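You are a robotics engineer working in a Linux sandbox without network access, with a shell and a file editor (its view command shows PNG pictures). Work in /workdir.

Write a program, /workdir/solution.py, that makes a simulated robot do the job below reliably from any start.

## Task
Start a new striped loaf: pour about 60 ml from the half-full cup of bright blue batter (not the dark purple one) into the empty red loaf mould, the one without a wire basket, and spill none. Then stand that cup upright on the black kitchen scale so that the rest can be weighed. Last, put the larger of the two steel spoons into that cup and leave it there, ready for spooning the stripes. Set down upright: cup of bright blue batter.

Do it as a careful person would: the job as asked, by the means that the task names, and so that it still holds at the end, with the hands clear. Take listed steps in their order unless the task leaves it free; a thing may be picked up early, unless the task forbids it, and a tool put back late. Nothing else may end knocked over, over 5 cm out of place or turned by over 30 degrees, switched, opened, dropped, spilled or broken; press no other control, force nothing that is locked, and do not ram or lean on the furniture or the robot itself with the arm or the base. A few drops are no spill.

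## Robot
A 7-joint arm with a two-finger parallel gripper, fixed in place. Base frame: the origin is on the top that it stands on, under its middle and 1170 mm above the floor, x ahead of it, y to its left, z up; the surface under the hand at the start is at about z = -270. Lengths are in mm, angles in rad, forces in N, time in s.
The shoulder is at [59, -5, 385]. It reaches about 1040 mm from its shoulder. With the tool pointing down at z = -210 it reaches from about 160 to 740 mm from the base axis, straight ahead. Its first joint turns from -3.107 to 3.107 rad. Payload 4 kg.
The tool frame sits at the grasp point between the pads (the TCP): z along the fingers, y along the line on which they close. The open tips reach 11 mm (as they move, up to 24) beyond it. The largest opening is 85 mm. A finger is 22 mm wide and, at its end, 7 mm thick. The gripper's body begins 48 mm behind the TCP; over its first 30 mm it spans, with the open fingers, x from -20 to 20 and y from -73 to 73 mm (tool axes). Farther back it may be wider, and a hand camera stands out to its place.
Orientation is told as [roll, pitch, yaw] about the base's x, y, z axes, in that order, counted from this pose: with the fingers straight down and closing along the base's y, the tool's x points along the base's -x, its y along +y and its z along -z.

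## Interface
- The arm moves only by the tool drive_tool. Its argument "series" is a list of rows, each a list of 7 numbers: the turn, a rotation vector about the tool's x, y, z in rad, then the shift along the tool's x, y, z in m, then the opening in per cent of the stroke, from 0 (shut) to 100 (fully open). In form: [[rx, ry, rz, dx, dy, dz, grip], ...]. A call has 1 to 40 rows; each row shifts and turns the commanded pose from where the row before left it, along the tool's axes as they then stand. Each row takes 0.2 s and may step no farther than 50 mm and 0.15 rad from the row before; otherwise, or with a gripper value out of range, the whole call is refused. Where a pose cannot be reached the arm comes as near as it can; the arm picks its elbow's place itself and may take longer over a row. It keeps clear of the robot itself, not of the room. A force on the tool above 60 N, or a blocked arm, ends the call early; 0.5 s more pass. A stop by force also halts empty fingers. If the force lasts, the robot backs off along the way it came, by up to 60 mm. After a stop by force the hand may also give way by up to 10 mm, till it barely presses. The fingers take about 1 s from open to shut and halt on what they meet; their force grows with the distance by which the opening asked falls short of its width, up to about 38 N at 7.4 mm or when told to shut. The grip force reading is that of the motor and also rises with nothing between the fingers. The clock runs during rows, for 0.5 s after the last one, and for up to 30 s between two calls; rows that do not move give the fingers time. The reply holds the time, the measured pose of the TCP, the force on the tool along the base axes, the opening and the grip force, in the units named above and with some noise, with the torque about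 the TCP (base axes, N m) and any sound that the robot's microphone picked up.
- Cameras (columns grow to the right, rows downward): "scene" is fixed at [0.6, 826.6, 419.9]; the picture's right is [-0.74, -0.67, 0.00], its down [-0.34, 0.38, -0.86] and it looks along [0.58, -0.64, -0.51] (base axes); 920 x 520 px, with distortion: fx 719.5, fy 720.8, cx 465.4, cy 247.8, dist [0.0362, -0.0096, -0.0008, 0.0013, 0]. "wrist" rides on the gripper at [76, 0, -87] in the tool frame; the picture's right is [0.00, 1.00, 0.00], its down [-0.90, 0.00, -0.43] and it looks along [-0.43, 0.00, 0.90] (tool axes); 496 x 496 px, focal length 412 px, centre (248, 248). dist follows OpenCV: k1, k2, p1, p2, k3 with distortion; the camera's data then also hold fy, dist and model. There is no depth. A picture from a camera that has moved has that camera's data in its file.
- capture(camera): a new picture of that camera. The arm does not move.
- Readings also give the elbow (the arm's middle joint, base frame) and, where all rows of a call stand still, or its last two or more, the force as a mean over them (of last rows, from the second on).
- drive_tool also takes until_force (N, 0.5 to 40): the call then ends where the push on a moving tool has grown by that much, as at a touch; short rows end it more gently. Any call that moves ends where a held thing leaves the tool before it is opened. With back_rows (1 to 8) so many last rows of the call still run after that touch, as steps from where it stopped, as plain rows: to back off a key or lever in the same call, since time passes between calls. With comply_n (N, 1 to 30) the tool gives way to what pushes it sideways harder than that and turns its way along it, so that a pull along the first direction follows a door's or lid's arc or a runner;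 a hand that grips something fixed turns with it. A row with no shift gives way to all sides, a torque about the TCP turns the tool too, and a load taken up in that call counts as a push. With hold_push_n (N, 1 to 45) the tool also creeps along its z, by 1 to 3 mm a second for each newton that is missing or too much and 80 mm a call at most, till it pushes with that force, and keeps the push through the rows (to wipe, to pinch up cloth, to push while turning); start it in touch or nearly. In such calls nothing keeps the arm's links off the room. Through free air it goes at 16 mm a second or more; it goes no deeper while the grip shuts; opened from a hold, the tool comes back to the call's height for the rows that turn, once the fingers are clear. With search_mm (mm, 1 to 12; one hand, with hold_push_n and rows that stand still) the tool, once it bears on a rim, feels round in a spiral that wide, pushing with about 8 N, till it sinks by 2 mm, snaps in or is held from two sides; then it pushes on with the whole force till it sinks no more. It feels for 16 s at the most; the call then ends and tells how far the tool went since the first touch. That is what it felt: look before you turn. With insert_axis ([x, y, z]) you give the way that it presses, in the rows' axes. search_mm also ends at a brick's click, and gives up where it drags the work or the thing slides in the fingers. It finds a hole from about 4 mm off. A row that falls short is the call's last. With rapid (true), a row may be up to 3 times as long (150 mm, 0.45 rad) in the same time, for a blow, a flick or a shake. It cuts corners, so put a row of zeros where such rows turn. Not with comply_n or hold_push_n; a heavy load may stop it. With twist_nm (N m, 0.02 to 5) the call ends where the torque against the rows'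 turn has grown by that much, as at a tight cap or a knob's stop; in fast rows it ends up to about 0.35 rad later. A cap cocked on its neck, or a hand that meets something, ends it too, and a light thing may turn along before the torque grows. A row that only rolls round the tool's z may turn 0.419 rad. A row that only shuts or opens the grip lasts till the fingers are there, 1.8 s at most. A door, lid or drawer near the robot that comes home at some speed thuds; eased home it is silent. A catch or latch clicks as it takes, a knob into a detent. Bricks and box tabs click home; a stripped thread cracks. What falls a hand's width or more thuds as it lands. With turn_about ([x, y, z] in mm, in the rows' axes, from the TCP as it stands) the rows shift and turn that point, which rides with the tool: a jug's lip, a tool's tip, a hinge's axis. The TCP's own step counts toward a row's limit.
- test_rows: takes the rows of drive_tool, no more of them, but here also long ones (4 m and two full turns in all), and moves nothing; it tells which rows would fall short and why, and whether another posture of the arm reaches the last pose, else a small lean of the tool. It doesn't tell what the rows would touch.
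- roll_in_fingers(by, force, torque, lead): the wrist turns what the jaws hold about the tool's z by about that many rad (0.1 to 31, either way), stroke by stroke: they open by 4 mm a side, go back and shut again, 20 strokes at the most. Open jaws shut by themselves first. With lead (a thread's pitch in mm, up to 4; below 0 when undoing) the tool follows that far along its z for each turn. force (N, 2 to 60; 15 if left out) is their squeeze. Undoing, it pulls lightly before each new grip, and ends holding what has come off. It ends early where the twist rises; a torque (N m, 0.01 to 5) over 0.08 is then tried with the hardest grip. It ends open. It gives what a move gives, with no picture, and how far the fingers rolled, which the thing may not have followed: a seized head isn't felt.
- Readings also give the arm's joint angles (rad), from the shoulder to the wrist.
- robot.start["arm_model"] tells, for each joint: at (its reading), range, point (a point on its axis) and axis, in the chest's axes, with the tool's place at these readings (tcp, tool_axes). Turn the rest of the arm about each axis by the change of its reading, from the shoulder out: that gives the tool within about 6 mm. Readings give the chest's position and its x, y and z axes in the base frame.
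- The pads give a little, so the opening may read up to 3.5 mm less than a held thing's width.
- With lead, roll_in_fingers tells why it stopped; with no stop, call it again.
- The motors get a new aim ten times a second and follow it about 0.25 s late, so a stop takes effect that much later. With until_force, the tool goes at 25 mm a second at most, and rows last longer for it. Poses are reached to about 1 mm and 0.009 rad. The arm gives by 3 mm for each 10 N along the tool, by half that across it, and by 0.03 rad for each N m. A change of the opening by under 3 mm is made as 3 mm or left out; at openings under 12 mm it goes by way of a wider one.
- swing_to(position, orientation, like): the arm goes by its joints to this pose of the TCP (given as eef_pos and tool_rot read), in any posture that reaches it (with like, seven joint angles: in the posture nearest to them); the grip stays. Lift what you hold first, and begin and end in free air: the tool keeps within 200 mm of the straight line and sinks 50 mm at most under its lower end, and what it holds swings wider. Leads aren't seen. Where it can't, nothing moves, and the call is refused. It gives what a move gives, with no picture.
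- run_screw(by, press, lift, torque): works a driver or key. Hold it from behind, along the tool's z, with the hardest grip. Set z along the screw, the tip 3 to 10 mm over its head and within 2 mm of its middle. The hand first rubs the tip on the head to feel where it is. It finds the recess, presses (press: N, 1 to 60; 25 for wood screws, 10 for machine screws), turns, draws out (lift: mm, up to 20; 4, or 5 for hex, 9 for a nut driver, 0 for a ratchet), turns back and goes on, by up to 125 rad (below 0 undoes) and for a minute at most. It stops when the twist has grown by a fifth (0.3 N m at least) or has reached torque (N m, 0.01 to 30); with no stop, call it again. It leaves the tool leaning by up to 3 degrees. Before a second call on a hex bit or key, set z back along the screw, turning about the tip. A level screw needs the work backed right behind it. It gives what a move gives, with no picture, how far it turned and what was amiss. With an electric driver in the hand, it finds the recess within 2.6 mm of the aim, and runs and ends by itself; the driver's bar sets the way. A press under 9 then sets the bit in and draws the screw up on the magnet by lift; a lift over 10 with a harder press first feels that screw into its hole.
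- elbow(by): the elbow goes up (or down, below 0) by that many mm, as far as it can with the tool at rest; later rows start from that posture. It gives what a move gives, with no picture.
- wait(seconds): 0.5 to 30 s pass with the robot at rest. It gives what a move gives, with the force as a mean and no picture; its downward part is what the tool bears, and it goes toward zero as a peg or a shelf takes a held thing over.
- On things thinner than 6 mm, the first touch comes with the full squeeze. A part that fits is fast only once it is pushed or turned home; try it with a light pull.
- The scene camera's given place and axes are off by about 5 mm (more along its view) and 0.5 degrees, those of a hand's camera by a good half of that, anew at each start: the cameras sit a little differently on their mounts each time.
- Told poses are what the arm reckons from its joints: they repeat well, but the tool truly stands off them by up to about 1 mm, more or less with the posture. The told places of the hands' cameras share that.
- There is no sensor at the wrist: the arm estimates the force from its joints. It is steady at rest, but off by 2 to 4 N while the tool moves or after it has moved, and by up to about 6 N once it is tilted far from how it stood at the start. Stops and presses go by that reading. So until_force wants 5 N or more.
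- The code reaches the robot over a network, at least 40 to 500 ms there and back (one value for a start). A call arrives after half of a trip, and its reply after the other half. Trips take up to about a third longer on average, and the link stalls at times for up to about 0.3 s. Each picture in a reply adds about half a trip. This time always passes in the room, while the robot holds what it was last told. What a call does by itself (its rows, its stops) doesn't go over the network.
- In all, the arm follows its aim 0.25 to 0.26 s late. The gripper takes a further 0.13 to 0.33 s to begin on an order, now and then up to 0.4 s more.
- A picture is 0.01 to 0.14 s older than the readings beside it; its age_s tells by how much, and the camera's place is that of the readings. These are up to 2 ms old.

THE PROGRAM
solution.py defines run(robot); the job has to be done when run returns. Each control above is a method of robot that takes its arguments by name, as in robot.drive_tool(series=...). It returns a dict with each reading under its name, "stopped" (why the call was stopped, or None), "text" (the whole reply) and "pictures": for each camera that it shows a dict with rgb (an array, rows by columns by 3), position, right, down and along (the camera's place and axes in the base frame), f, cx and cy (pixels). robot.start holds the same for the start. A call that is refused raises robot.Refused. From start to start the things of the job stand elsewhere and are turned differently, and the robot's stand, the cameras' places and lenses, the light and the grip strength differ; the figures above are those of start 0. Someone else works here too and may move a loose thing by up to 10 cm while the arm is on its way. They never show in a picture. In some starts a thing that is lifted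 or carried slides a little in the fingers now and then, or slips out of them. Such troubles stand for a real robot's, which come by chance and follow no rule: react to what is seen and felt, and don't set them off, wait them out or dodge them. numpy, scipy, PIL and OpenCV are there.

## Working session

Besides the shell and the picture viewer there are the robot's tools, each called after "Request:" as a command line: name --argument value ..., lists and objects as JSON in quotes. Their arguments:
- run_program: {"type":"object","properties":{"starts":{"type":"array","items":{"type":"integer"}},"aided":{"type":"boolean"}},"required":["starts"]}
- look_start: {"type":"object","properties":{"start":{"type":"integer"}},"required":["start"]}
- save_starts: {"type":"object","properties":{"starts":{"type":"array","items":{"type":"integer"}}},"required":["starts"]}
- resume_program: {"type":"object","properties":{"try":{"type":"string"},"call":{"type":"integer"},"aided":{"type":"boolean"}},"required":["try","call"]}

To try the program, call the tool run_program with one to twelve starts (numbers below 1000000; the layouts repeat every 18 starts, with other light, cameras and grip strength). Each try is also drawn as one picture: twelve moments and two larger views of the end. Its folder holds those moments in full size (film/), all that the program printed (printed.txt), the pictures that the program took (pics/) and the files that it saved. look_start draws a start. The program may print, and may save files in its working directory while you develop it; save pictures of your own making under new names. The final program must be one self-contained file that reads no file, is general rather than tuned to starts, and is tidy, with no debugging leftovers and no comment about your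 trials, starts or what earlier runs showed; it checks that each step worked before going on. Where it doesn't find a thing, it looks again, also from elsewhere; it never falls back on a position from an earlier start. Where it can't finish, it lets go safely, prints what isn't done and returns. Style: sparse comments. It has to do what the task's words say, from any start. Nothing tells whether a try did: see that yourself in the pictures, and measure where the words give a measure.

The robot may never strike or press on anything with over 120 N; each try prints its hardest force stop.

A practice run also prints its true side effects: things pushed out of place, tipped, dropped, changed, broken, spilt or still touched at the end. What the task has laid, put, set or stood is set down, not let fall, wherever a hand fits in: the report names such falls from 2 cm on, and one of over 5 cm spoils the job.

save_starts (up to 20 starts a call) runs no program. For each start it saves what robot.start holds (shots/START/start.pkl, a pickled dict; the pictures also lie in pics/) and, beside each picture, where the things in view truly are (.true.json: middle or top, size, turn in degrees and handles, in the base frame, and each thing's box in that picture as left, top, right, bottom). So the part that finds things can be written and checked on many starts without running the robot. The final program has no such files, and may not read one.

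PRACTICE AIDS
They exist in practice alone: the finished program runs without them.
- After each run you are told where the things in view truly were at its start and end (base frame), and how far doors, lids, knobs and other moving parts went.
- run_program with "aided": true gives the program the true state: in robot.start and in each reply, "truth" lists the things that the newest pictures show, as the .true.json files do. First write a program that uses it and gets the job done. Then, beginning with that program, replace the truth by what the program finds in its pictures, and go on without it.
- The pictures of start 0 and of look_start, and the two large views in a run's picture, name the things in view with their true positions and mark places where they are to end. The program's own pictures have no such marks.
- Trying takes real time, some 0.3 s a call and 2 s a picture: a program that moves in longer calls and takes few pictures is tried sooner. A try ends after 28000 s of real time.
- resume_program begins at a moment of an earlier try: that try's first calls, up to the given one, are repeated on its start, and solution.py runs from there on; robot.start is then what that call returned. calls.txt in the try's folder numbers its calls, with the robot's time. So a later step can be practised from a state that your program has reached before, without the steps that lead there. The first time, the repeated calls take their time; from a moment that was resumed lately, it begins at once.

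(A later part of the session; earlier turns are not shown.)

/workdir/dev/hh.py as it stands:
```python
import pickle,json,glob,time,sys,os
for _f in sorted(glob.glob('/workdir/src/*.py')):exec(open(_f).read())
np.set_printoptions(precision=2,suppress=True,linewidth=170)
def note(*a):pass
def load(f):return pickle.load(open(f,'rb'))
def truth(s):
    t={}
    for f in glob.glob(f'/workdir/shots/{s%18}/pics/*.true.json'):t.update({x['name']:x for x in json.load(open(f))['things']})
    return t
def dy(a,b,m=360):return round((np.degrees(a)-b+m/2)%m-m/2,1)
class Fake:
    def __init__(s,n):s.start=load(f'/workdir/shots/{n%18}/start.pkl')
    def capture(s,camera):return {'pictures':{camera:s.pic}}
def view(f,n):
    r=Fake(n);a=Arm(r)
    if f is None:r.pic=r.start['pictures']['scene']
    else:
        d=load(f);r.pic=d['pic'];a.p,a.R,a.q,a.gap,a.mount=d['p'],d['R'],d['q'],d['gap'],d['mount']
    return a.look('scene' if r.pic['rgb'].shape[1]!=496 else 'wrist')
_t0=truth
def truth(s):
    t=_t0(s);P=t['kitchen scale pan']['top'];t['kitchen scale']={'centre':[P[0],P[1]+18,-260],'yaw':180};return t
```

Request:
run_program --starts '[108,109,110,111,112,113,114,115,116]'

```text
start 108: the program ran to its end; ended at 410 s after 192 calls; force stops 0; side effects: none; picture: runs/030_start108/film.png
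truly, at the start (base frame, mm): cup of blue batter middle [441.0, 386.0, -220.0], turned -55.0 degrees; empty loaf mould middle [711.0, 326.0, -222.0], turned 172.0 degrees; kitchen scale pan top [420.0, 182.0, -251.0], turned 180.0 degrees; spoon middle [688.0, 529.0, -261.0], turned -154.0 degrees; lid middle [390.0, 20.0, -161.0], turned 170.0 degrees; kitchen scale middle [420.0, 200.0, -260.0], turned 180.0 degrees; kitchen scale tare button middle [365.0, 286.0, -251.0], slid to -0.0 (shut 0.0, open 2.0); bottle of patchouli oil middle [390.0, 20.0, -213.0], turned 170.0 degrees; teaspoon middle [485.0, 79.0, -263.0], turned -99.0 degrees; rainbow soap loaf middle [750.0, 134.0, -218.0]; wire basket middle [752.0, 135.0, -213.0], turned -169.0 degrees; swirl stick middle [275.0, 220.0, -267.0], turned -89.0 degrees; alcohol spray trigger middle [454.0, -150.0, -90.0], turned to -0.0 degrees (shut 0.0, open 20.0); loaf mould middle [750.0, 135.0, -217.0], turned -169.0 degrees
truly, at the end (base frame, mm): cup of blue batter middle [418.0, 188.0, -201.0], turned -93.0 degrees; empty loaf mould middle [711.0, 326.0, -222.0], turned 172.0 degrees; kitchen scale pan top [420.0, 182.0, -251.0], turned 180.0 degrees; spoon middle [446.0, 167.0, -163.0], turned 143.0 degrees; lid middle [390.0, 20.0, -161.0], turned 170.0 degrees; kitchen scale middle [420.0, 200.0, -260.0], turned 180.0 degrees; bottle of patchouli oil middle [390.0, 20.0, -213.0], turned 170.0 degrees; kitchen scale tare button middle [365.0, 286.0, -251.0], slid to -0.0 (shut 0.0, open 2.0); teaspoon middle [485.0, 79.0, -263.0], turned -100.0 degrees; swirl stick middle [275.0, 220.0, -267.0], turned -89.0 degrees; alcohol spray trigger middle [454.0, -150.0, -90.0], turned to -0.0 degrees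 (shut 0.0, open 20.0); alcohol spray middle [428.0, -135.0, -158.0], turned 150.0 degrees; wire basket middle [752.0, 135.0, -213.0], turned -169.0 degrees; rainbow soap loaf middle [750.0, 134.0, -218.0]; kitchen roll middle [280.0, -150.0, -155.0], turned 180.0 degrees; loaf mould middle [750.0, 135.0, -217.0], turned -169.0 degrees
truly, parts that move: kitchen scale tare button slides from 0 (shut) to 2 (open) mm: -0 at the start, -0 to -0 on the way, -0 at the end; alcohol spray trigger turns from 0 (shut) to 20 (open) degrees: -0 at the start, -0 to -0 on the way, -0 at the end; microwave door turns from 0 (shut) to 100 (open) degrees: 0 at the start, 0 to 0 on the way, 0 at the end
Trying again: the spoon is no longer where it lay.
Done.

start 109: the program ran to its end; ended at 247 s after 131 calls; force stops 0; side effects: none; picture: runs/030_start109/film.png
truly, at the start (base frame, mm): cup of blue batter middle [450.0, 420.0, -220.0], turned 180.0 degrees; empty loaf mould middle [700.0, 420.0, -222.0], turned 180.0 degrees; kitchen scale pan top [370.0, 232.0, -251.0], turned 180.0 degrees; spoon middle [460.0, 571.0, -261.0], turned -87.0 degrees; empty mixing cup middle [125.0, 330.0, -220.0], turned 180.0 degrees; kitchen scale tare button middle [315.0, 336.0, -251.0], slid to -0.0 (shut 0.0, open 2.0)
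truly, at the end (base frame, mm): cup of blue batter middle [370.0, 239.0, -201.0], turned 129.0 degrees; empty loaf mould middle [700.0, 420.0, -222.0], turned -180.0 degrees; kitchen scale pan top [370.0, 232.0, -251.0], turned 180.0 degrees; spoon middle [396.0, 216.0, -162.0], turned 139.0 degrees; lid middle [340.0, 70.0, -161.0], turned 170.0 degrees; kitchen scale middle [370.0, 250.0, -260.0], turned 180.0 degrees; bottle of patchouli oil middle [340.0, 70.0, -213.0], turned 170.0 degrees; kitchen scale tare button middle [315.0, 336.0, -251.0], slid to -0.0 (shut 0.0, open 2.0); teaspoon middle [435.0, 129.0, -263.0], turned -100.0 degrees; swirl stick middle [225.0, 270.0, -267.0], turned -89.0 degrees; alcohol spray trigger middle [404.0, -100.0, -90.0], turned to -0.0 degrees (shut 0.0, open 20.0); empty mixing cup middle [125.0, 330.0, -220.0], turned 180.0 degrees; alcohol spray middle [378.0, -85.0, -158.0], turned 150.0 degrees; wire basket middle [702.0, 186.0, -213.0], turned -169.0 degrees; rainbow soap loaf middle [700.0, 185.0, -218.0]; kitchen roll middle [230.0, -100.0, -155.0], turned 180.0 degrees
truly, parts that move: kitchen scale tare button slides from 0 (shut) to 2 (open) mm: -0 at the start, -0 to -0 on the way, -0 at the end; microwave door turns from 0 (shut) to 100 (open) degrees: 0 at the start, 0 to 0 on the way, 0 at the end; alcohol spray trigger turns from 0 (shut) to 20 (open) degrees: -0 at the start, -0 to -0 on the way, -0 at the end; microwave turntable turns from 0 (shut) to 90 (open) degrees: 0 at the start, 0 to 0 on the way, 0 at the end; microwave power dial turns from 0 (shut) to 180 (open) degrees: 180 at the start, 180 to 180 on the way, 180 at the end; top right drawer unit drawer slides from 0 (shut) to 475 (open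) mm: 0 at the start, 0 to 0 on the way, 0 at the end
Done.

start 110: the program ran to its end; ended at 221 s after 106 calls; force stops 0; side effects: none; picture: runs/030_start110/film.png
truly, at the start (base frame, mm): cup of blue batter middle [500.0, 370.0, -220.0], turned 180.0 degrees; empty loaf mould middle [746.0, 334.0, -222.0], turned 171.0 degrees; kitchen scale pan top [420.0, 182.0, -251.0], turned 180.0 degrees; spoon middle [655.0, 520.0, -261.0], turned 16.0 degrees; lid middle [390.0, 20.0, -161.0], turned 170.0 degrees; alcohol spray trigger middle [454.0, -150.0, -90.0], turned to -0.0 degrees (shut 0.0, open 20.0); bottle of patchouli oil middle [390.0, 20.0, -213.0], turned 170.0 degrees; alcohol spray middle [428.0, -135.0, -158.0], turned 150.0 degrees; teaspoon middle [485.0, 79.0, -263.0], turned -99.0 degrees; kitchen scale middle [420.0, 200.0, -260.0], turned 180.0 degrees; kitchen roll middle [280.0, -150.0, -155.0], turned 180.0 degrees; microwave plug middle [355.0, -241.0, -100.0], turned 180.0 degrees; kitchen scale tare button middle [365.0, 286.0, -251.0], slid to -0.0 (shut 0.0, open 2.0); cup of yellow batter middle [570.0, -125.0, -220.0], turned -175.0 degrees; swirl stick middle [275.0, 220.0, -267.0], turned -89.0 degrees
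truly, at the end (base frame, mm): cup of blue batter middle [422.0, 187.0, -201.0], turned 134.0 degrees; empty loaf mould middle [746.0, 334.0, -222.0], turned 171.0 degrees; kitchen scale pan top [420.0, 182.0, -251.0], turned 180.0 degrees; spoon middle [449.0, 165.0, -163.0], turned 141.0 degrees; lid middle [390.0, 20.0, -161.0], turned 170.0 degrees; kitchen scale middle [420.0, 200.0, -260.0], turned 180.0 degrees; bottle of patchouli oil middle [390.0, 20.0, -213.0], turned 170.0 degrees; kitchen scale tare button middle [365.0, 286.0, -251.0], slid to -0.0 (shut 0.0, open 2.0); teaspoon middle [485.0, 79.0, -263.0], turned -100.0 degrees; swirl stick middle [275.0, 220.0, -267.0], turned -89.0 degrees; alcohol spray middle [428.0, -135.0, -158.0], turned 150.0 degrees; empty mixing cup middle [175.0, 280.0, -220.0], turned 180.0 degrees; wire basket middle [752.0, 135.0, -213.0], turned -169.0 degrees; rainbow soap loaf middle [750.0, 134.0, -218.0]; kitchen roll middle [280.0, -150.0, -155.0], turned 180.0 degrees; loaf mould middle [750.0, 135.0, -217.0], turned -169.0 degrees
truly, parts that move: alcohol spray trigger turns from 0 (shut) to 20 (open) degrees: -0 at the start, -0 to -0 on the way, -0 at the end; kitchen scale tare button slides from 0 (shut) to 2 (open) mm: -0 at the start, -0 to -0 on the way, -0 at the end; microwave door turns from 0 (shut) to 100 (open) degrees: 0 at the start, 0 to 0 on the way, 0 at the end; microwave turntable turns from 0 (shut) to 90 (open) degrees: 0 at the start, 0 to 0 on the way, 0 at the end
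Done.

start 111: the program ran to its end; ended at 896 s after 399 calls; force stops 0; side effects: none; picture: runs/030_start111/film.png
truly, at the start (base frame, mm): cup of blue batter middle [500.0, 370.0, -220.0], turned 180.0 degrees; empty loaf mould middle [719.0, 382.0, -222.0], turned -13.0 degrees; kitchen scale pan top [420.0, 182.0, -251.0], turned 180.0 degrees; spoon middle [631.0, 547.0, -261.0], turned 20.0 degrees; empty mixing cup middle [175.0, 280.0, -220.0], turned 180.0 degrees; soap trimming middle [-31.0, 447.0, -266.0], turned -155.0 degrees
truly, at the end (base frame, mm): cup of blue batter middle [418.0, 188.0, -201.0], turned 134.0 degrees; empty loaf mould middle [720.0, 381.0, -222.0], turned -13.0 degrees; spoon middle [403.0, 486.0, -260.0], turned 55.0 degrees; kitchen scale tare button middle [365.0, 286.0, -251.0], slid to -0.0 (shut 0.0, open 2.0); empty mixing cup middle [175.0, 280.0, -220.0], turned 180.0 degrees; swirl stick middle [275.0, 220.0, -267.0], turned -89.0 degrees; kitchen scale middle [420.0, 200.0, -260.0], turned 180.0 degrees; lid middle [390.0, 20.0, -161.0], turned 170.0 degrees; sponge middle [10.0, 295.0, -254.0]; teaspoon middle [485.0, 80.0, -263.0], turned -99.0 degrees; soap trimming middle [-31.0, 447.0, -266.0], turned -155.0 degrees; bottle of patchouli oil middle [390.0, 20.0, -213.0], turned 170.0 degrees
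truly, parts that move: kitchen scale tare button slides from 0 (shut) to 2 (open) mm: -0 at the start, -0 to -0 on the way, -0 at the end; microwave door turns from 0 (shut) to 100 (open) degrees: 0 at the start, 0 to 0 on the way, 0 at the end; microwave power dial turns from 0 (shut) to 180 (open) degrees: 180 at the start, 180 to 180 on the way, 180 at the end; microwave timer dial turns from 0 (shut) to 300 (open) degrees: 0 at the start, 0 to 0 on the way, 0 at the end; alcohol spray trigger turns from 0 (shut) to 20 (open) degrees: -0 at the start, -0 to -0 on the way, -0 at the end; right bench cupboard door turns from 0 (shut) to 108 (open) degrees: 0 at the start, 0 to 0 on the way, 0 at the end
Trying again: the fingers missed the spoon.
Trying again: the arm was stopped: stopped in row 6: the held thing left the tool; the commanded pose is now the measured one.
Trying again: the arm was stopped: stopped in row 6: the held thing left the tool; the commanded pose is now the measured one.
Trying again: the arm was stopped: stopped in row 5: the held thing left the tool; the commanded pose is now the measured one.
Trying again: the arm was stopped: stopped in row 1: the held thing left the tool; the commanded pose is now the measured one.
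Trying again: the spoon cannot be brought over the cup from here.
Trying again: the spoon cannot be brought over the cup from here.
Trying again: the spoon has slid in the fingers.
Trying again: the arm was stopped: the held thing left the tool; the commanded pose is now the measured one.
Trying again: the spoon has slid in the fingers.
Stopping: it went wrong too often.
Not done: put the large spoon in the cup.

start 112: the program ran to its end; ended at 306 s after 162 calls; force stops 0; side effects: none; picture: runs/030_start112/film.png
truly, at the start (base frame, mm): cup of blue batter middle [481.0, 382.0, -220.0], turned -28.0 degrees; empty loaf mould middle [723.0, 317.0, -222.0], turned 8.0 degrees; kitchen scale pan top [420.0, 182.0, -251.0], turned 180.0 degrees; spoon middle [589.0, 546.0, -261.0], turned -13.0 degrees; empty mixing cup middle [175.0, 280.0, -220.0], turned 180.0 degrees; kitchen scale tare button middle [365.0, 286.0, -251.0], slid to -0.0 (shut 0.0, open 2.0); swirl stick middle [275.0, 220.0, -267.0], turned -89.0 degrees; kitchen scale middle [420.0, 200.0, -260.0], turned 180.0 degrees
truly, at the end (base frame, mm): cup of blue batter middle [416.0, 191.0, -201.0], turned -69.0 degrees; empty loaf mould middle [723.0, 317.0, -222.0], turned 8.0 degrees; spoon middle [446.0, 175.0, -163.0], turned 147.0 degrees; lid middle [390.0, 20.0, -161.0], turned 170.0 degrees; kitchen scale middle [420.0, 200.0, -260.0], turned 180.0 degrees; kitchen scale tare button middle [365.0, 286.0, -251.0], slid to -0.0 (shut 0.0, open 2.0); bottle of patchouli oil middle [390.0, 20.0, -213.0], turned 170.0 degrees; teaspoon middle [485.0, 79.0, -263.0], turned -100.0 degrees; swirl stick middle [275.0, 220.0, -267.0], turned -89.0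 degrees; empty mixing cup middle [175.0, 280.0, -220.0], turned 180.0 degrees; alcohol spray trigger middle [454.0, -150.0, -90.0], turned to -0.0 degrees (shut 0.0, open 20.0); alcohol spray middle [428.0, -135.0, -158.0], turned 150.0 degrees; wire basket middle [752.0, 135.0, -213.0], turned -169.0 degrees; rainbow soap loaf middle [750.0, 134.0, -218.0]; loaf mould middle [750.0, 135.0, -217.0], turned -169.0 degrees; kitchen roll middle [280.0, -150.0, -155.0], turned 180.0 degrees
truly, parts that move: kitchen scale tare button slides from 0 (shut) to 2 (open) mm: -0 at the start, -0 to -0 on the way, -0 at the end; microwave door turns from 0 (shut) to 100 (open) degrees: 0 at the start, 0 to 0 on the way, 0 at the end; alcohol spray trigger turns from 0 (shut) to 20 (open) degrees: -0 at the start, -0 to -0 on the way, -0 at the end
Trying again: the spoon has turned in the fingers.
Done.

start 113: the program ran to its end; ended at 397 s after 179 calls; force stops 0; side effects: none; picture: runs/030_start113/film.png
truly, at the start (base frame, mm): cup of blue batter middle [427.0, 384.0, -220.0], turned -62.0 degrees; empty loaf mould middle [750.0, 370.0, -222.0], turned 180.0 degrees; kitchen scale pan top [420.0, 182.0, -251.0], turned 180.0 degrees; spoon middle [680.0, 528.0, -261.0], turned -177.0 degrees; lid middle [390.0, 20.0, -161.0], turned 170.0 degrees; kitchen scale tare button middle [365.0, 286.0, -251.0], slid to -0.0 (shut 0.0, open 2.0); kitchen scale middle [420.0, 200.0, -260.0], turned 180.0 degrees; bottle of patchouli oil middle [390.0, 20.0, -213.0], turned 170.0 degrees; swirl stick middle [275.0, 220.0, -267.0], turned -89.0 degrees; empty mixing cup middle [175.0, 280.0, -220.0], turned 180.0 degrees; teaspoon middle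 [485.0, 80.0, -263.0], turned -99.0 degrees; alcohol spray trigger middle [454.0, -150.0, -90.0], turned to -0.0 degrees (shut 0.0, open 20.0)
truly, at the end (base frame, mm): cup of blue batter middle [421.0, 188.0, -201.0], turned -97.0 degrees; empty loaf mould middle [750.0, 370.0, -222.0], turned -180.0 degrees; kitchen scale pan top [420.0, 182.0, -251.0], turned 180.0 degrees; spoon middle [449.0, 169.0, -163.0], turned 143.0 degrees; lid middle [390.0, 20.0, -161.0], turned 170.0 degrees; kitchen scale middle [420.0, 200.0, -260.0], turned 180.0 degrees; kitchen scale tare button middle [365.0, 286.0, -251.0], slid to -0.0 (shut 0.0, open 2.0); bottle of patchouli oil middle [390.0, 20.0, -213.0], turned 170.0 degrees; teaspoon middle [485.0, 79.0, -263.0], turned -100.0 degrees; swirl stick middle [275.0, 220.0, -267.0], turned -89.0 degrees; alcohol spray trigger middle [454.0, -150.0, -90.0], turned to -0.0 degrees (shut 0.0, open 20.0); empty mixing cup middle [175.0, 280.0, -220.0], turned 180.0 degrees; alcohol spray middle [428.0, -135.0, -158.0], turned 150.0 degrees; wire basket middle [752.0, 136.0, -213.0], turned -169.0 degrees; rainbow soap loaf middle [750.0, 135.0, -218.0]; loaf mould middle [750.0, 135.0, -217.0], turned -169.0 degrees
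truly, parts that move: kitchen scale tare button slides from 0 (shut) to 2 (open) mm: -0 at the start, -0 to -0 on the way, -0 at the end; alcohol spray trigger turns from 0 (shut) to 20 (open) degrees: -0 at the start, -0 to -0 on the way, -0 at the end; microwave door turns from 0 (shut) to 100 (open) degrees: 0 at the start, 0 to 0 on the way, 0 at the end
Trying again: the arm was stopped: stopped in row 6: the held thing left the tool; the commanded pose is now the measured one.
Done.

start 114: the program ran to its end; ended at 512 s after 238 calls; force stops 0; side effects: none; picture: runs/030_start114/film.png
truly, at the start (base frame, mm): cup of blue batter middle [469.0, 373.0, -220.0], turned 88.0 degrees; empty loaf mould middle [750.0, 370.0, -222.0], turned 180.0 degrees; kitchen scale pan top [420.0, 182.0, -251.0], turned 180.0 degrees; spoon middle [586.0, 508.0, -261.0], turned 160.0 degrees; kitchen scale tare button middle [365.0, 286.0, -251.0], slid to -0.0 (shut 0.0, open 2.0); kitchen scale middle [420.0, 200.0, -260.0], turned 180.0 degrees; empty mixing cup middle [175.0, 280.0, -220.0], turned 180.0 degrees; swirl stick middle [275.0, 220.0, -267.0], turned -89.0 degrees; lid middle [390.0, 20.0, -161.0], turned 170.0 degrees
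truly, at the end (base frame, mm): cup of blue batter middle [422.0, 188.0, -201.0], turned 36.0 degrees; empty loaf mould middle [750.0, 370.0, -222.0], turned 180.0 degrees; kitchen scale pan top [420.0, 182.0, -251.0], turned 180.0 degrees; spoon middle [449.0, 168.0, -163.0], turned 141.0 degrees; lid middle [390.0, 20.0, -161.0], turned 170.0 degrees; kitchen scale middle [420.0, 200.0, -260.0], turned 180.0 degrees; bottle of patchouli oil middle [390.0, 20.0, -213.0], turned 170.0 degrees; kitchen scale tare button middle [365.0, 286.0, -251.0], slid to -0.0 (shut 0.0, open 2.0); teaspoon middle [485.0, 79.0, -263.0], turned -100.0 degrees; swirl stick middle [275.0, 220.0, -267.0], turned -89.0 degrees; alcohol spray trigger middle [454.0, -150.0, -90.0], turned to -0.0 degrees (shut 0.0, open 20.0); empty mixing cup middle [175.0, 280.0, -220.0], turned 180.0 degrees; alcohol spray middle [428.0, -135.0, -158.0], turned 150.0 degrees; wire basket middle [752.0, 135.0, -213.0], turned -169.0 degrees; rainbow soap loaf middle [750.0, 134.0, -218.0]; kitchen roll middle [280.0, -150.0, -155.0], turned 180.0 degrees
truly, parts that move: kitchen scale tare button slides from 0 (shut) to 2 (open) mm: -0 at the start, -0 to -0 on the way, -0 at the end; microwave door turns from 0 (shut) to 100 (open) degrees: 0 at the start, 0 to 0 on the way, 0 at the end; microwave timer dial turns from 0 (shut) to 300 (open) degrees: 0 at the start, 0 to 0 on the way, 0 at the end; alcohol spray trigger turns from 0 (shut) to 20 (open) degrees: -0 at the start, -0 to -0 on the way, -0 at the end
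Trying again: the arm was stopped: stopped in row 4: the held thing left the tool; the commanded pose is now the measured one.
Trying again: the arm was stopped: the held thing left the tool; the commanded pose is now the measured one.
Trying again: the spoon has turned in the fingers.
Done.

start 115: the program ran to its end; ended at 245 s after 128 calls; force stops 0; side effects: none; picture: runs/030_start115/film.png
truly, at the start (base frame, mm): cup of blue batter middle [371.0, 372.0, -220.0], turned -91.0 degrees; empty loaf mould middle [688.0, 372.0, -222.0], turned -5.0 degrees; kitchen scale pan top [370.0, 182.0, -251.0], turned 180.0 degrees; spoon middle [454.0, 527.0, -261.0], turned -118.0 degrees; kitchen scale tare button middle [315.0, 286.0, -251.0], slid to -0.0 (shut 0.0, open 2.0); empty mixing cup middle [125.0, 280.0, -220.0], turned 180.0 degrees; kitchen scale middle [370.0, 200.0, -260.0], turned 180.0 degrees; swirl stick middle [225.0, 220.0, -267.0], turned -89.0 degrees
truly, at the end (base frame, mm): cup of blue batter middle [366.0, 186.0, -201.0], turned -127.0 degrees; empty loaf mould middle [688.0, 372.0, -222.0], turned -5.0 degrees; kitchen scale pan top [370.0, 182.0, -251.0], turned 180.0 degrees; spoon middle [394.0, 168.0, -164.0], turned 147.0 degrees; lid middle [340.0, 20.0, -161.0], turned 170.0 degrees; kitchen scale middle [370.0, 200.0, -260.0], turned 180.0 degrees; bottle of patchouli oil middle [340.0, 20.0, -213.0], turned 170.0 degrees; kitchen scale tare button middle [315.0, 286.0, -251.0], slid to -0.0 (shut 0.0, open 2.0); teaspoon middle [435.0, 79.0, -263.0], turned -100.0 degrees; swirl stick middle [225.0, 220.0, -267.0], turned -89.0 degrees; alcohol spray middle [378.0, -135.0, -158.0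], turned 150.0 degrees; empty mixing cup middle [125.0, 280.0, -220.0], turned 180.0 degrees; wire basket middle [702.0, 135.0, -213.0], turned -169.0 degrees; rainbow soap loaf middle [700.0, 134.0, -218.0]; loaf mould middle [700.0, 135.0, -217.0], turned -169.0 degrees; cup of yellow batter middle [520.0, -125.0, -220.0], turned -175.0 degrees
truly, parts that move: kitchen scale tare button slides from 0 (shut) to 2 (open) mm: -0 at the start, -0 to -0 on the way, -0 at the end; microwave door turns from 0 (shut) to 100 (open) degrees: 0 at the start, 0 to 0 on the way, 0 at the end
Done.

start 116: the program ran to its end; ended at 302 s after 143 calls; force stops 0; side effects: none; picture: runs/030_start116/film.png
truly, at the start (base frame, mm): cup of blue batter middle [456.0, 434.0, -220.0], turned -147.0 degrees; empty loaf mould middle [700.0, 420.0, -222.0], turned 180.0 degrees; kitchen scale pan top [370.0, 232.0, -251.0], turned 180.0 degrees; spoon middle [447.0, 564.0, -261.0], turned 169.0 degrees; empty mixing cup middle [125.0, 330.0, -220.0], turned 180.0 degrees; microwave door middle [-34.0, 192.0, -129.0], turned to 0.0 degrees (shut 0.0, open 100.0); sponge middle [-40.0, 345.0, -254.0]; soap trimming middle [-81.0, 497.0, -266.0], turned -155.0 degrees; lid middle [-305.0, 600.0, -63.0], turned 160.0 degrees; soap trimming middle [-124.0, 527.0, -264.0], turned -108.0 degrees; soap trimming middle [-167.0, 499.0, -266.0], turned -61.0 degrees; microwave power dial middle [-263.0, 220.0, -76.0], turned to 180.0 degrees (shut 0.0, open 180.0)
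truly, at the end (base frame, mm): cup of blue batter middle [370.0, 238.0, -201.0], turned 162.0 degrees; empty loaf mould middle [700.0, 420.0, -222.0], turned 180.0 degrees; kitchen scale pan top [370.0, 232.0, -251.0], turned 180.0 degrees; spoon middle [402.0, 224.0, -162.0], turned 156.0 degrees; lid middle [340.0, 70.0, -161.0], turned 170.0 degrees; kitchen scale middle [370.0, 250.0, -260.0], turned 180.0 degrees; bottle of patchouli oil middle [340.0, 70.0, -213.0], turned 170.0 degrees; kitchen scale tare button middle [315.0, 336.0, -251.0], slid to -0.0 (shut 0.0, open 2.0); teaspoon middle [435.0, 129.0, -263.0], turned -100.0 degrees; swirl stick middle [225.0, 270.0, -267.0], turned -89.0 degrees; alcohol spray trigger middle [404.0, -100.0, -90.0], turned to -0.0 degrees (shut 0.0, open 20.0); empty mixing cup middle [125.0, 330.0, -220.0], turned 180.0 degrees; alcohol spray middle [378.0, -85.0, -158.0], turned 150.0 degrees; wire basket middle [702.0, 185.0, -213.0], turned -169.0 degrees; rainbow soap loaf middle [700.0, 184.0, -218.0]; loaf mould middle [700.0, 185.0, -217.0], turned -169.0 degrees
truly, parts that move: microwave door turns from 0 (shut) to 100 (open) degrees: 0 at the start, 0 to 0 on the way, 0 at the end; microwave power dial turns from 0 (shut) to 180 (open) degrees: 180 at the start, 180 to 180 on the way, 180 at the end; kitchen scale tare button slides from 0 (shut) to 2 (open) mm: -0 at the start, -0 to -0 on the way, -0 at the end; alcohol spray trigger turns from 0 (shut) to 20 (open) degrees: -0 at the start, -0 to -0 on the way, -0 at the end
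Trying again: the spoon is no longer where it lay.
Done.
```

```bash
cd /workdir; ls runs/030_start111; ls runs/030_start111/pics | grep png | wc -l; head -c 1200 runs/030_start111/calls.txt; echo; cat runs/030_start111/printed.txt | head -20; sed -n 90,100p runs/030_start111/calls.txt | cut -c1-300
```

```text
calls.txt
film
film.png
pics
printed.txt
solution.py
71
1 0.3 s capture
2 1.0 s capture
3 3.1 s swing_to
4 6.2 s swing_to
5 6.7 s capture
6 10.9 s swing_to
7 14.6 s swing_to
8 18.3 s swing_to
9 21.9 s swing_to
10 22.3 s capture
11 24.4 s swing_to
12 24.9 s capture
13 28.9 s swing_to
14 32.5 s swing_to
15 36.0 s swing_to
16 36.4 s capture
17 39.2 s swing_to
18 39.5 s capture
19 44.0 s drive_tool
20 44.4 s capture
21 48.0 s swing_to
22 48.4 s capture
23 51.4 s swing_to
24 53.8 s swing_to
25 55.9 s drive_tool
26 56.3 s capture
27 58.6 s drive_tool
28 59.0 s capture
29 62.0 s drive_tool
30 62.4 s capture
31 63.7 s drive_tool
32 65.9 s drive_tool
33 66.3 s capture
34 68.2 s drive_tool
35 68.6 s capture
36 71.9 s drive_tool
37 73.3 s elbow
38 77.5 s drive_tool
39 78.7 s elbow
40 81.6 s drive_tool
41 83.4 s elbow
42 86.3 s drive_tool
43 87.7 s elbow
44 88.0 s capture
45 89.4 s capture
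46 94.5 s drive_tool
47 94.8 s capture
48 99.4 s drive_tool
49 103.3 s wait
50 105.6 s drive_tool
51 106.0 s capture
52 110.2 s drive_tool
53 115.1 s wait
54 121.4 s drive_tool
55 127.3 s wait
56 127.7 s capture
57 131.8 s drive_tool
58 133.1 s elbow
59 136.2 s drive_tool
60 137.6 s elbow
61 138.1 s capture
62 144.4 s drive_tool
63 146.2 s elbow
64 146.5 s captur
Trying again: the fingers missed the spoon.
Trying again: the arm was stopped: stopped in row 6: the held thing left the tool; the commanded pose is now the measured one.
Trying again: the arm was stopped: stopped in row 6: the held thing left the tool; the commanded pose is now the measured one.
Trying again: the arm was stopped: stopped in row 5: the held thing left the tool; the commanded pose is now the measured one.
Trying again: the arm was stopped: stopped in row 1: the held thing left the tool; the commanded pose is now the measured one.
Trying again: the spoon cannot be brought over the cup from here.
Trying again: the spoon cannot be brought over the cup from here.
Trying again: the spoon has slid in the fingers.
Trying again: the arm was stopped: the held thing left the tool; the commanded pose is now the measured one.
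Trying again: the spoon has slid in the fingers.
Stopping: it went wrong too often.
Not done: put the large spoon in the cup.
90 207.5 s drive_tool
91 209.8 s drive_tool
92 212.3 s drive_tool
93 214.3 s drive_tool
94 216.6 s swing_to
95 218.9 s swing_to
96 219.3 s capture
97 223.2 s swing_to
98 226.1 s swing_to
99 226.5 s capture
100 233.3 s swing_to
```

View /workdir/runs/030_start111/film.png

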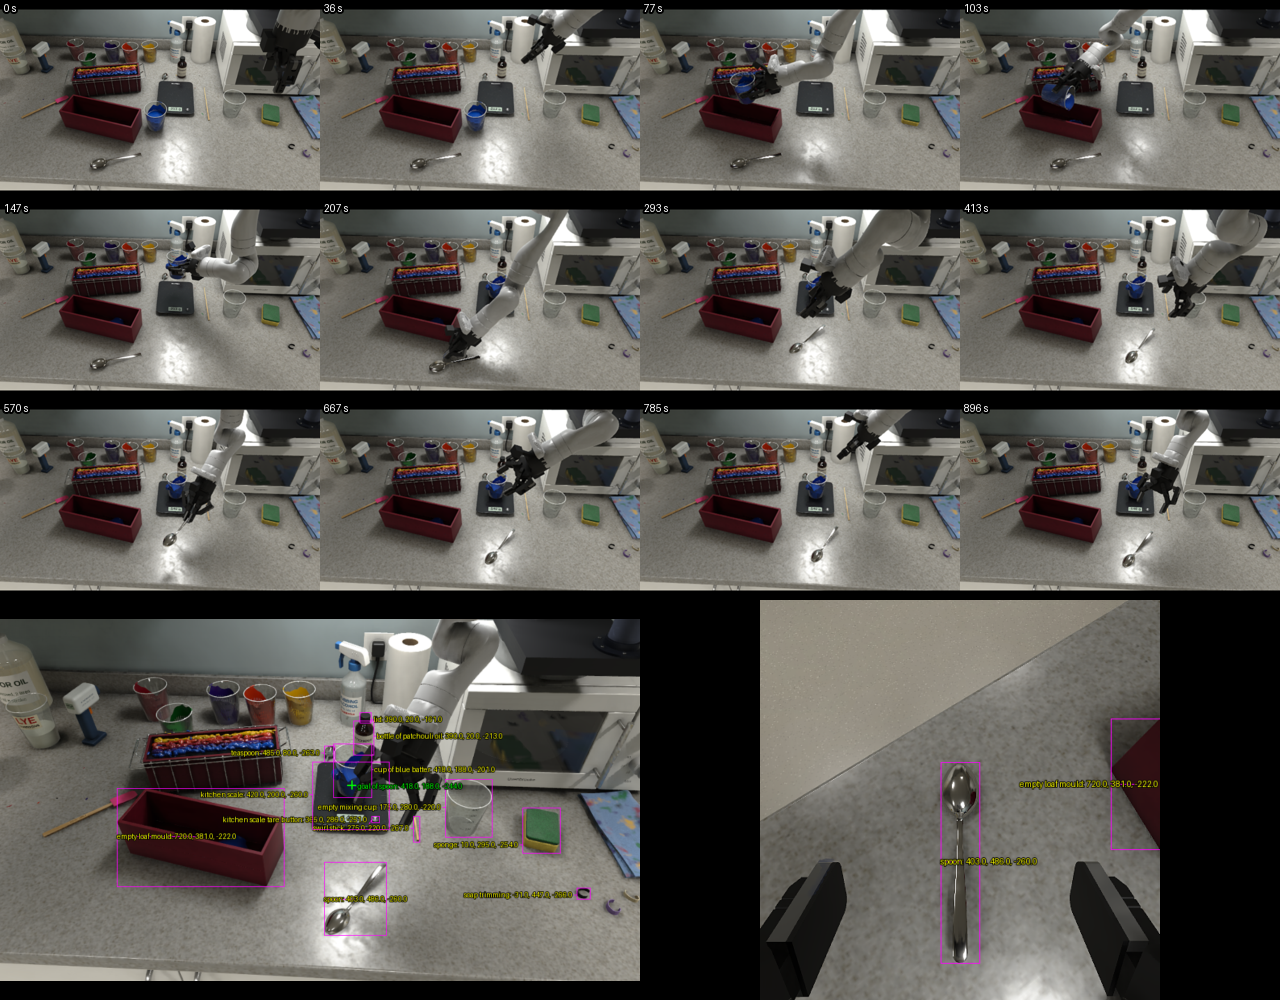

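```bash
cd /workdir; ls runs/030_start111/pics/*.png | xargs -n1 basename | tr '\n' ' '; cat dev/show.py; sed -n '80,400p' runs/030_start111/calls.txt | awk '{printf "%s:%s:%s ", $1,$2,substr($4,1,2)}'; cat $(ls runs/030_start111/pics/*.json | tail -1)
```

```text
000_scene.png 000_wrist.png 001_scene.png 002_wrist.png 006_wrist.png 013_wrist.png 015_wrist.png 021_wrist.png 023_wrist.png 027_wrist.png 029_wrist.png 034_wrist.png 037_wrist.png 039_wrist.png 043_wrist.png 045_wrist.png 057_scene.png 058_wrist.png 061_wrist.png 066_wrist.png 073_scene.png 079_wrist.png 083_scene.png 086_wrist.png 096_wrist.png 102_wrist.png 105_wrist.png 110_wrist.png 122_wrist.png 125_wrist.png 130_wrist.png 142_wrist.png 154_wrist.png 156_wrist.png 159_wrist.png 161_wrist.png 167_wrist.png 179_wrist.png 190_wrist.png 192_wrist.png 198_wrist.png 219_wrist.png 227_wrist.png 238_wrist.png 249_wrist.png 252_wrist.png 257_wrist.png 272_wrist.png 274_wrist.png 280_wrist.png 291_wrist.png 302_wrist.png 304_wrist.png 307_wrist.png 312_wrist.png 324_wrist.png 334_wrist.png 336_wrist.png 342_wrist.png 353_wrist.png 363_wrist.png 365_wrist.png 367_wrist.png 372_wrist.png 384_wrist.png 396_wrist.png 398_wrist.png 403_wrist.png 423_wrist.png 430_wrist.png 442_wrist.png import sys,pickle,cv2,numpy as np
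# show.py out cols scale files...
out,cols,sc=sys.argv[1],int(sys.argv[2]),float(sys.argv[3])
ims=[]
for f in sys.argv[4:]:
    im=pickle.load(open(f,'rb'))['pic']['rgb'][:,:,::-1].copy() if f.endswith('pkl') else cv2.imread(f)
    im=cv2.resize(im,None,fx=sc,fy=sc,interpolation=cv2.INTER_CUBIC if sc>1 else cv2.INTER_AREA)
    cv2.putText(im,'/'.join(f.split('/')[1:]).replace('pics/','').replace('start','s')[:-4],(4,14),0,.45,(0,255,255),1)
    ims.append(im)
H=max(i.shape[0] for i in ims);W=max(i.shape[1] for i in ims)
rows=(len(ims)+cols-1)//cols
M=np.zeros((H*rows,W*cols,3),np.uint8)
for k,i in enumerate(ims):M[k//cols*H:k//cols*H+i.shape[0],k%cols*W:k%cols*W+i.shape[1]]=i
cv2.imwrite(out,M)
80:182.3:ca 81:184.7:sw 82:185.1:ca 83:192.0:sw 84:195.0:sw 85:196.5:dr 86:196.9:ca 87:200.2:dr 88:203.3:dr 89:205.2:dr 90:207.5:dr 91:209.8:dr 92:212.3:dr 93:214.3:dr 94:216.6:sw 95:218.9:sw 96:219.3:ca 97:223.2:sw 98:226.1:sw 99:226.5:ca 100:233.3:sw 101:236.2:sw 102:238.2:dr 103:238.6:ca 104:241.9:dr 105:243.7:dr 106:245.6:dr 107:248.1:dr 108:249.4:dr 109:251.0:dr 110:252.5:dr 111:253.9:dr 112:255.4:dr 113:257.1:dr 114:257.5:ca 115:261.1:dr 116:263.6:dr 117:266.1:dr 118:268.1:dr 119:271.0:sw 120:274.1:sw 121:277.0:sw 122:280.0:sw 123:283.0:sw 124:283.4:ca 125:286.7:sw 126:287.1:ca 127:293.4:sw 128:293.8:ca 129:298.8:sw 130:299.2:ca 131:306.1:sw 132:309.4:sw 133:312.6:sw 134:314.5:dr 135:315.0:ca 136:318.3:dr 137:320.2:dr 138:321.9:dr 139:324.2:dr 140:325.5:dr 141:326.6:dr 142:327.7:dr 143:328.8:dr 144:329.9:dr 145:331.1:dr 146:331.5:ca 147:335.1:dr 148:337.4:dr 149:339.9:dr 150:341.9:dr 151:344.9:sw 152:348.6:sw 153:352.3:sw 154:355.3:sw 155:358.4:sw 156:358.9:ca 157:362.2:sw 158:362.6:ca 159:368.9:sw 160:372.0:sw 161:374.9:sw 162:376.9:dr 163:377.3:ca 164:380.6:dr 165:382.5:dr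 166:384.4:dr 167:386.7:dr 168:388.1:dr 169:389.3:dr 170:390.7:dr 171:392.5:dr 172:393.6:dr 173:394.7:dr 174:395.8:dr 175:397.7:dr 176:401.0:dr 177:403.4:dr 178:405.4:dr 179:409.0:sw 180:412.6:sw 181:416.0:sw 182:416.5:ca 183:423.5:sw 184:426.9:sw 185:430.1:sw 186:433.5:sw 187:436.3:sw 188:438.4:dr 189:438.8:ca 190:442.1:dr 191:444.2:dr 192:446.0:dr 193:449.0:dr 194:450.3:dr 195:451.4:dr 196:452.5:dr 197:453.6:dr 198:454.8:dr 199:455.9:dr 200:456.3:ca 201:459.4:dr 202:461.9:dr 203:464.4:dr 204:466.4:dr 205:469.4:sw 206:472.5:sw 207:475.4:sw 208:478.4:sw 209:481.5:sw 210:481.9:ca 211:485.1:sw 212:485.5:ca 213:491.9:sw 214:495.1:sw 215:498.2:sw 216:500.2:dr 217:500.6:ca 218:503.7:dr 219:505.6:dr 220:507.3:dr 221:509.7:dr 222:510.9:dr 223:512.2:dr 224:514.0:dr 225:517.1:dr 226:519.6:dr 227:521.5:dr 228:524.5:sw 229:527.5:sw 230:530.4:sw 231:530.7:ca 232:533.9:sw 233:534.3:ca 234:540.9:sw 235:544.2:sw 236:547.4:sw 237:549.3:dr 238:549.7:ca 239:552.9:dr 240:554.9:dr 241:556.5:dr 242:559.2:dr 243:560.5:dr 244:561.6:dr 245:562.7:dr 246:563.8:dr 247:564.9:dr 248:566.0:dr 249:566.4:ca 250:569.8:dr 251:572.5:dr 252:574.4:dr 253:576.7:dr 254:579.1:dr 255:581.1:dr 256:584.1:sw 257:587.0:sw 258:589.8:sw 259:590.3:ca 260:593.5:sw 261:594.0:ca 262:600.0:sw 263:600.4:ca 264:607.3:sw 265:610.7:sw 266:614.1:sw 267:616.1:dr 268:616.5:ca 269:619.9:dr 270:621.8:dr 271:623.5:dr 272:625.8:dr 273:627.1:dr 274:628.2:dr 275:629.3:dr 276:630.4:dr 277:631.5:dr 278:632.6:dr 279:633.0:ca 280:636.4:dr 281:639.2:dr 282:640.9:dr 283:643.2:dr 284:645.7:dr 285:647.7:dr 286:650.6:sw 287:653.5:sw 288:656.4:sw 289:656.8:ca 290:660.0:sw 291:660.3:ca 292:667.3:sw 293:670.5:sw 294:673.7:sw 295:675.6:dr 296:676.0:ca 297:679.4:dr 298:681.2:dr 299:683.0:dr 300:685.2:dr 301:686.5:dr 302:687.7:dr 303:688.8:dr 304:690.1:dr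 305:691.2:dr 306:692.2:dr 307:692.6:ca 308:695.1:dr 309:696.8:dr 310:699.2:dr 311:701.7:dr 312:703.7:dr 313:706.6:sw 314:709.6:sw 315:712.5:sw 316:712.9:ca 317:716.1:sw 318:716.5:ca 319:722.9:sw 320:723.3:ca 321:730.4:sw 322:733.8:sw 323:737.2:sw 324:739.2:dr 325:739.6:ca 326:742.7:dr 327:744.6:dr 328:746.5:dr 329:748.9:dr 330:750.2:dr 331:751.3:dr 332:752.6:dr 333:753.7:dr 334:754.8:dr 335:755.9:dr 336:756.3:ca 337:759.7:dr 338:761.4:sw 339:764.0:dr 340:766.4:dr 341:768.5:dr 342:772.1:sw 343:775.0:sw 344:778.7:sw 345:781.7:sw 346:784.8:sw 347:785.2:ca 348:788.3:sw 349:788.7:ca 350:795.2:sw 351:798.2:sw 352:801.2:sw 353:803.1:dr 354:803.6:ca 355:806.7:dr 356:808.6:dr 357:810.3:dr 358:812.5:dr 359:814.6:dr 360:815.7:dr 361:817.5:dr 362:818.6:dr 363:819.7:dr 364:820.8:dr 365:821.9:dr 366:823.6:dr 367:826.3:dr 368:829.6:dr 369:831.5:dr 370:835.2:sw 371:838.7:sw 372:842.1:sw 373:842.5:ca 374:849.5:sw 375:853.2:sw 376:856.4:sw 377:859.8:sw 378:862.6:sw 379:864.5:dr 380:865.0:ca 381:868.8:dr 382:870.8:dr 383:872.8:dr 384:875.0:dr 385:876.3:dr 386:877.4:dr 387:878.6:dr 388:879.8:dr 389:881.0:dr 390:882.1:dr 391:882.5:ca 392:885.0:dr 393:886.7:dr 394:889.0:dr 395:891.5:dr 396:893.1:dr 397:894.6:dr 398:895.9:dr {"position": [366.8, 432.7, -121.1], "right": [0.8144, -0.5802, -0.0033], "down": [-0.5472, -0.7662, -0.3367], "along": [0.1929, 0.2761, -0.9416], "f": 411.8, "cx": 248.0, "cy": 248.0, "age_s": 0.038}
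```

```bash
cd /workdir; P=runs/030_start111/pics; python3 dev/show.py /tmp/m.png 5 0.6 $P/{110,130,142,167,179,198,227,238,257,280,291,312,324,342,353,372,384,403,430,442}_wrist.png
```

```text
(no output)
```

View /tmp/m.png

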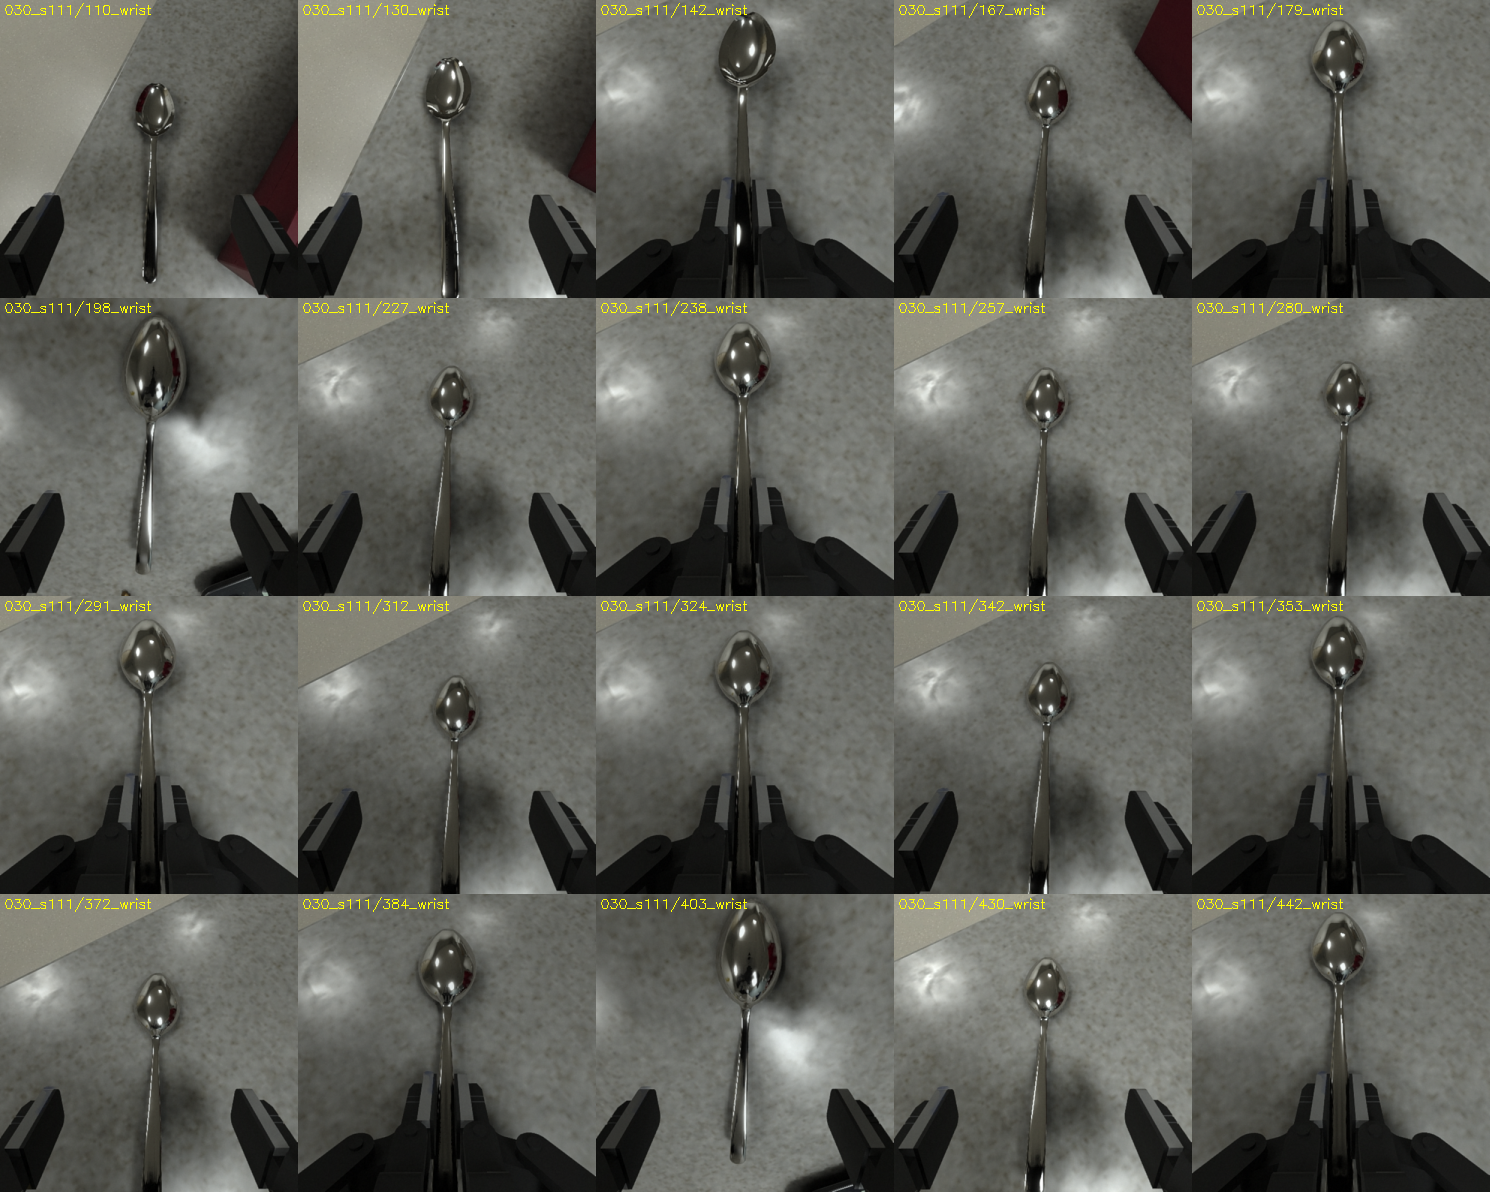

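```bash
cd /workdir; cat dev/res.py; cat dev/e19.py; for s in 112 113 114; do ls runs/030_start$s/pics/*.png | xargs -n1 basename | tail -n +25 | sed 's/_wrist.png//' | tr '\n' ' '; echo; done; cat dev/s9.py; grep -n "left the tool" runs/02[1-9]*/moves.txt | cut -c1-200
```

```text
exec(open('/workdir/dev/hh.py').read())
import re,base64
D,E=sys.argv[1:3];s=int(D.split('start')[1]);L=open(D+'/moves.txt').read().split('\n')
nums=lambda l:[float(x) for x in re.findall(r'-?\d+\.\d*',l.replace('float64',''))]
get=lambda k:[nums(l) for l in L if l.startswith('# '+k)]
q0=nums(re.search(r'q\[(.*?)\]',L[0]).group(1))
k=Kinematics(Fake(4 if q0[1]<0 else 0).start);assert (k.at[1]<0)==(q0[1]<0)
P=np.array(truth(s)['kitchen scale pan']['top']);m=get('find_mould')[-1];sc=get('find_scale')[1]
st=dict(kin=k.__dict__,mount=get('find_mount')[0],mould=(m[:3],[154,52,47.5],rad(m[3])),scale=(sc[:3],[110,85,9.5],rad(sc[3])),spare=np.r_[P[:2]+[-245,98],-171],rim=max(get('find_cup')[-2:],key=lambda f:f[3])[:3])
src=''.join(open(f).read() for f in sorted(glob.glob('/workdir/src/*.py')))+open('/workdir/dev/log.py').read()+f'''
def restore(robot):
    import base64
    s=_pk.loads(base64.b64decode({base64.b64encode(pickle.dumps(st))!r}))
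    Kinematics.__init__=lambda self,start:self.__dict__.update(s['kin'])
    j=Job(robot);j.arm.mount=np.array(s['mount']);b=j.bench
    b.mould,b.scale,b.others=Box(*s['mould']),Box(*s['scale']),[cup_box(s['spare'])];j.cup.rim=np.array(s['rim'])
    return j
'''+open(f'/workdir/dev/{E}.py').read()
open('/workdir/solution.py','w').write(src);print({k:v for k,v in st.items() if k!='kin'})
def run(robot):
    j=restore(robot);j.attempt(j.put_spoon);print('ok')
095 102 106 110 133 141 163 165 171 182 187 195 
093 098 100 105 126 132 153 159 171 182 184 190 202 206 214 
094 099 101 105 124 130 151 157 169 180 182 188 200 210 212 218 230 246 249 254 266 270 278 
import glob,re,sys
for d in sorted(sum((glob.glob(g) for g in sys.argv[1:]),[])):
    L=open(d+'/moves.txt').read().split('\n');tr=[];out=[]
    for i,l in enumerate(L):
        if l.startswith('# track_rim'):
            a=[float(x) for x in re.findall(r'-?\d+\.\d*',l)];tr.append((a[0],a[2]))
        if l.startswith('# plan'):out.append('\n   plan '+' '.join(l.split()[2:4])+' '+l.split(']')[1].strip()+']')
        if 'fetch.jaws' in l and float(l.split('gap ')[1].split()[0])<20:out.append('gap'+l.split('gap ')[1].split()[0])
        if 'left the tool' in l:out.append('LEFT('+l.split()[1]+')')
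        if l.startswith('# fit_spoon') and 'check' in L[i-1]:
            g=[x for x in L[:i] if x and x[0]!='#'][-1].split('gap ')[1].split()[0];out.append(f'chk g{g} f{l.split()[-1]}')
        if l.startswith('# sight') or l.startswith('# handle') or l.startswith('# pool'):out.append(re.sub(' +',' ',l[2:]))
        if 'put_in_cup' in l and 'gap' in l and 'push' in l:out.append('TOUCH z'+l.split(']')[0].split()[-1])
    sl=[round(((a[0]-b[0])**2+(a[1]-b[1])**2)**.5) for a,b in zip(tr,tr[1:])]
    print(d[5:],'cup slides',sl,' '.join(out))
runs/021_start0/moves.txt:178:295.5 put_spoon [ 371.1  439.5 -197. ] q[ 1.01  1.72  0.05  1.73 -0.03 -1.1  -0.08] F[-2.7 -1.   0.6] gap 0.0 30.4 stopped in row 4: the held thing left the tool; the com
runs/021_start10/moves.txt:77:103.9 put_spoon [543.6 496.  -84. ] q[ 1.07  1.46  0.08  1.35 -1.16 -0.53  0.39] F[-1.6 -0.8  1.8] gap 0.0 32.8 stopped in row 6: the held thing left the tool; the comman
runs/026_start54/moves.txt:197:301.3 put_spoon.put_in_cup [ 371.6  439.6 -126.8] q[ 1.02  1.56  0.07  1.91  0.01 -1.12 -0.1 ] F[1.3 0.3 1.6] gap 0.0 28.7 stopped in row 6: the held thing left the tool
runs/026_start56/moves.txt:120:197.9 put_spoon.put_in_cup [ 371.7  439.2 -125.9] q[ 0.96  1.56  0.02  1.91  0.01 -1.12 -0.02] F[ 2.3 -0.2 -2. ] gap 0.0 25.6 stopped in row 6: the held thing left the t
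runs/026_start56/moves.txt:156:255.4 put_spoon.put_in_cup [ 371.1  440.  -126.8] q[ 1.02  1.56  0.08  1.91  0.01 -1.11 -0.12] F[ 1.8  0.  -1.6] gap 0.0 26.4 stopped in row 6: the held thing left the t
runs/026_start56/moves.txt:192:315.8 put_spoon.put_in_cup [ 371.5  439.8 -125.2] q[ 1.02  1.56  0.08  1.92  0.01 -1.12 -0.11] F[ 1.2 -0.5 -1.7] gap 0.0 24.1 stopped in row 6: the held thing left the t
runs/026_start69/moves.txt:136:201.1 put_spoon.put_in_cup [ 356.7  442.6 -124.2] q[ 0.9   1.51 -0.01  1.92  0.14 -1.    0.11] F[-1.9  3.4  0.7] gap 0.0 31.5 the held thing left the tool; the commanded
```

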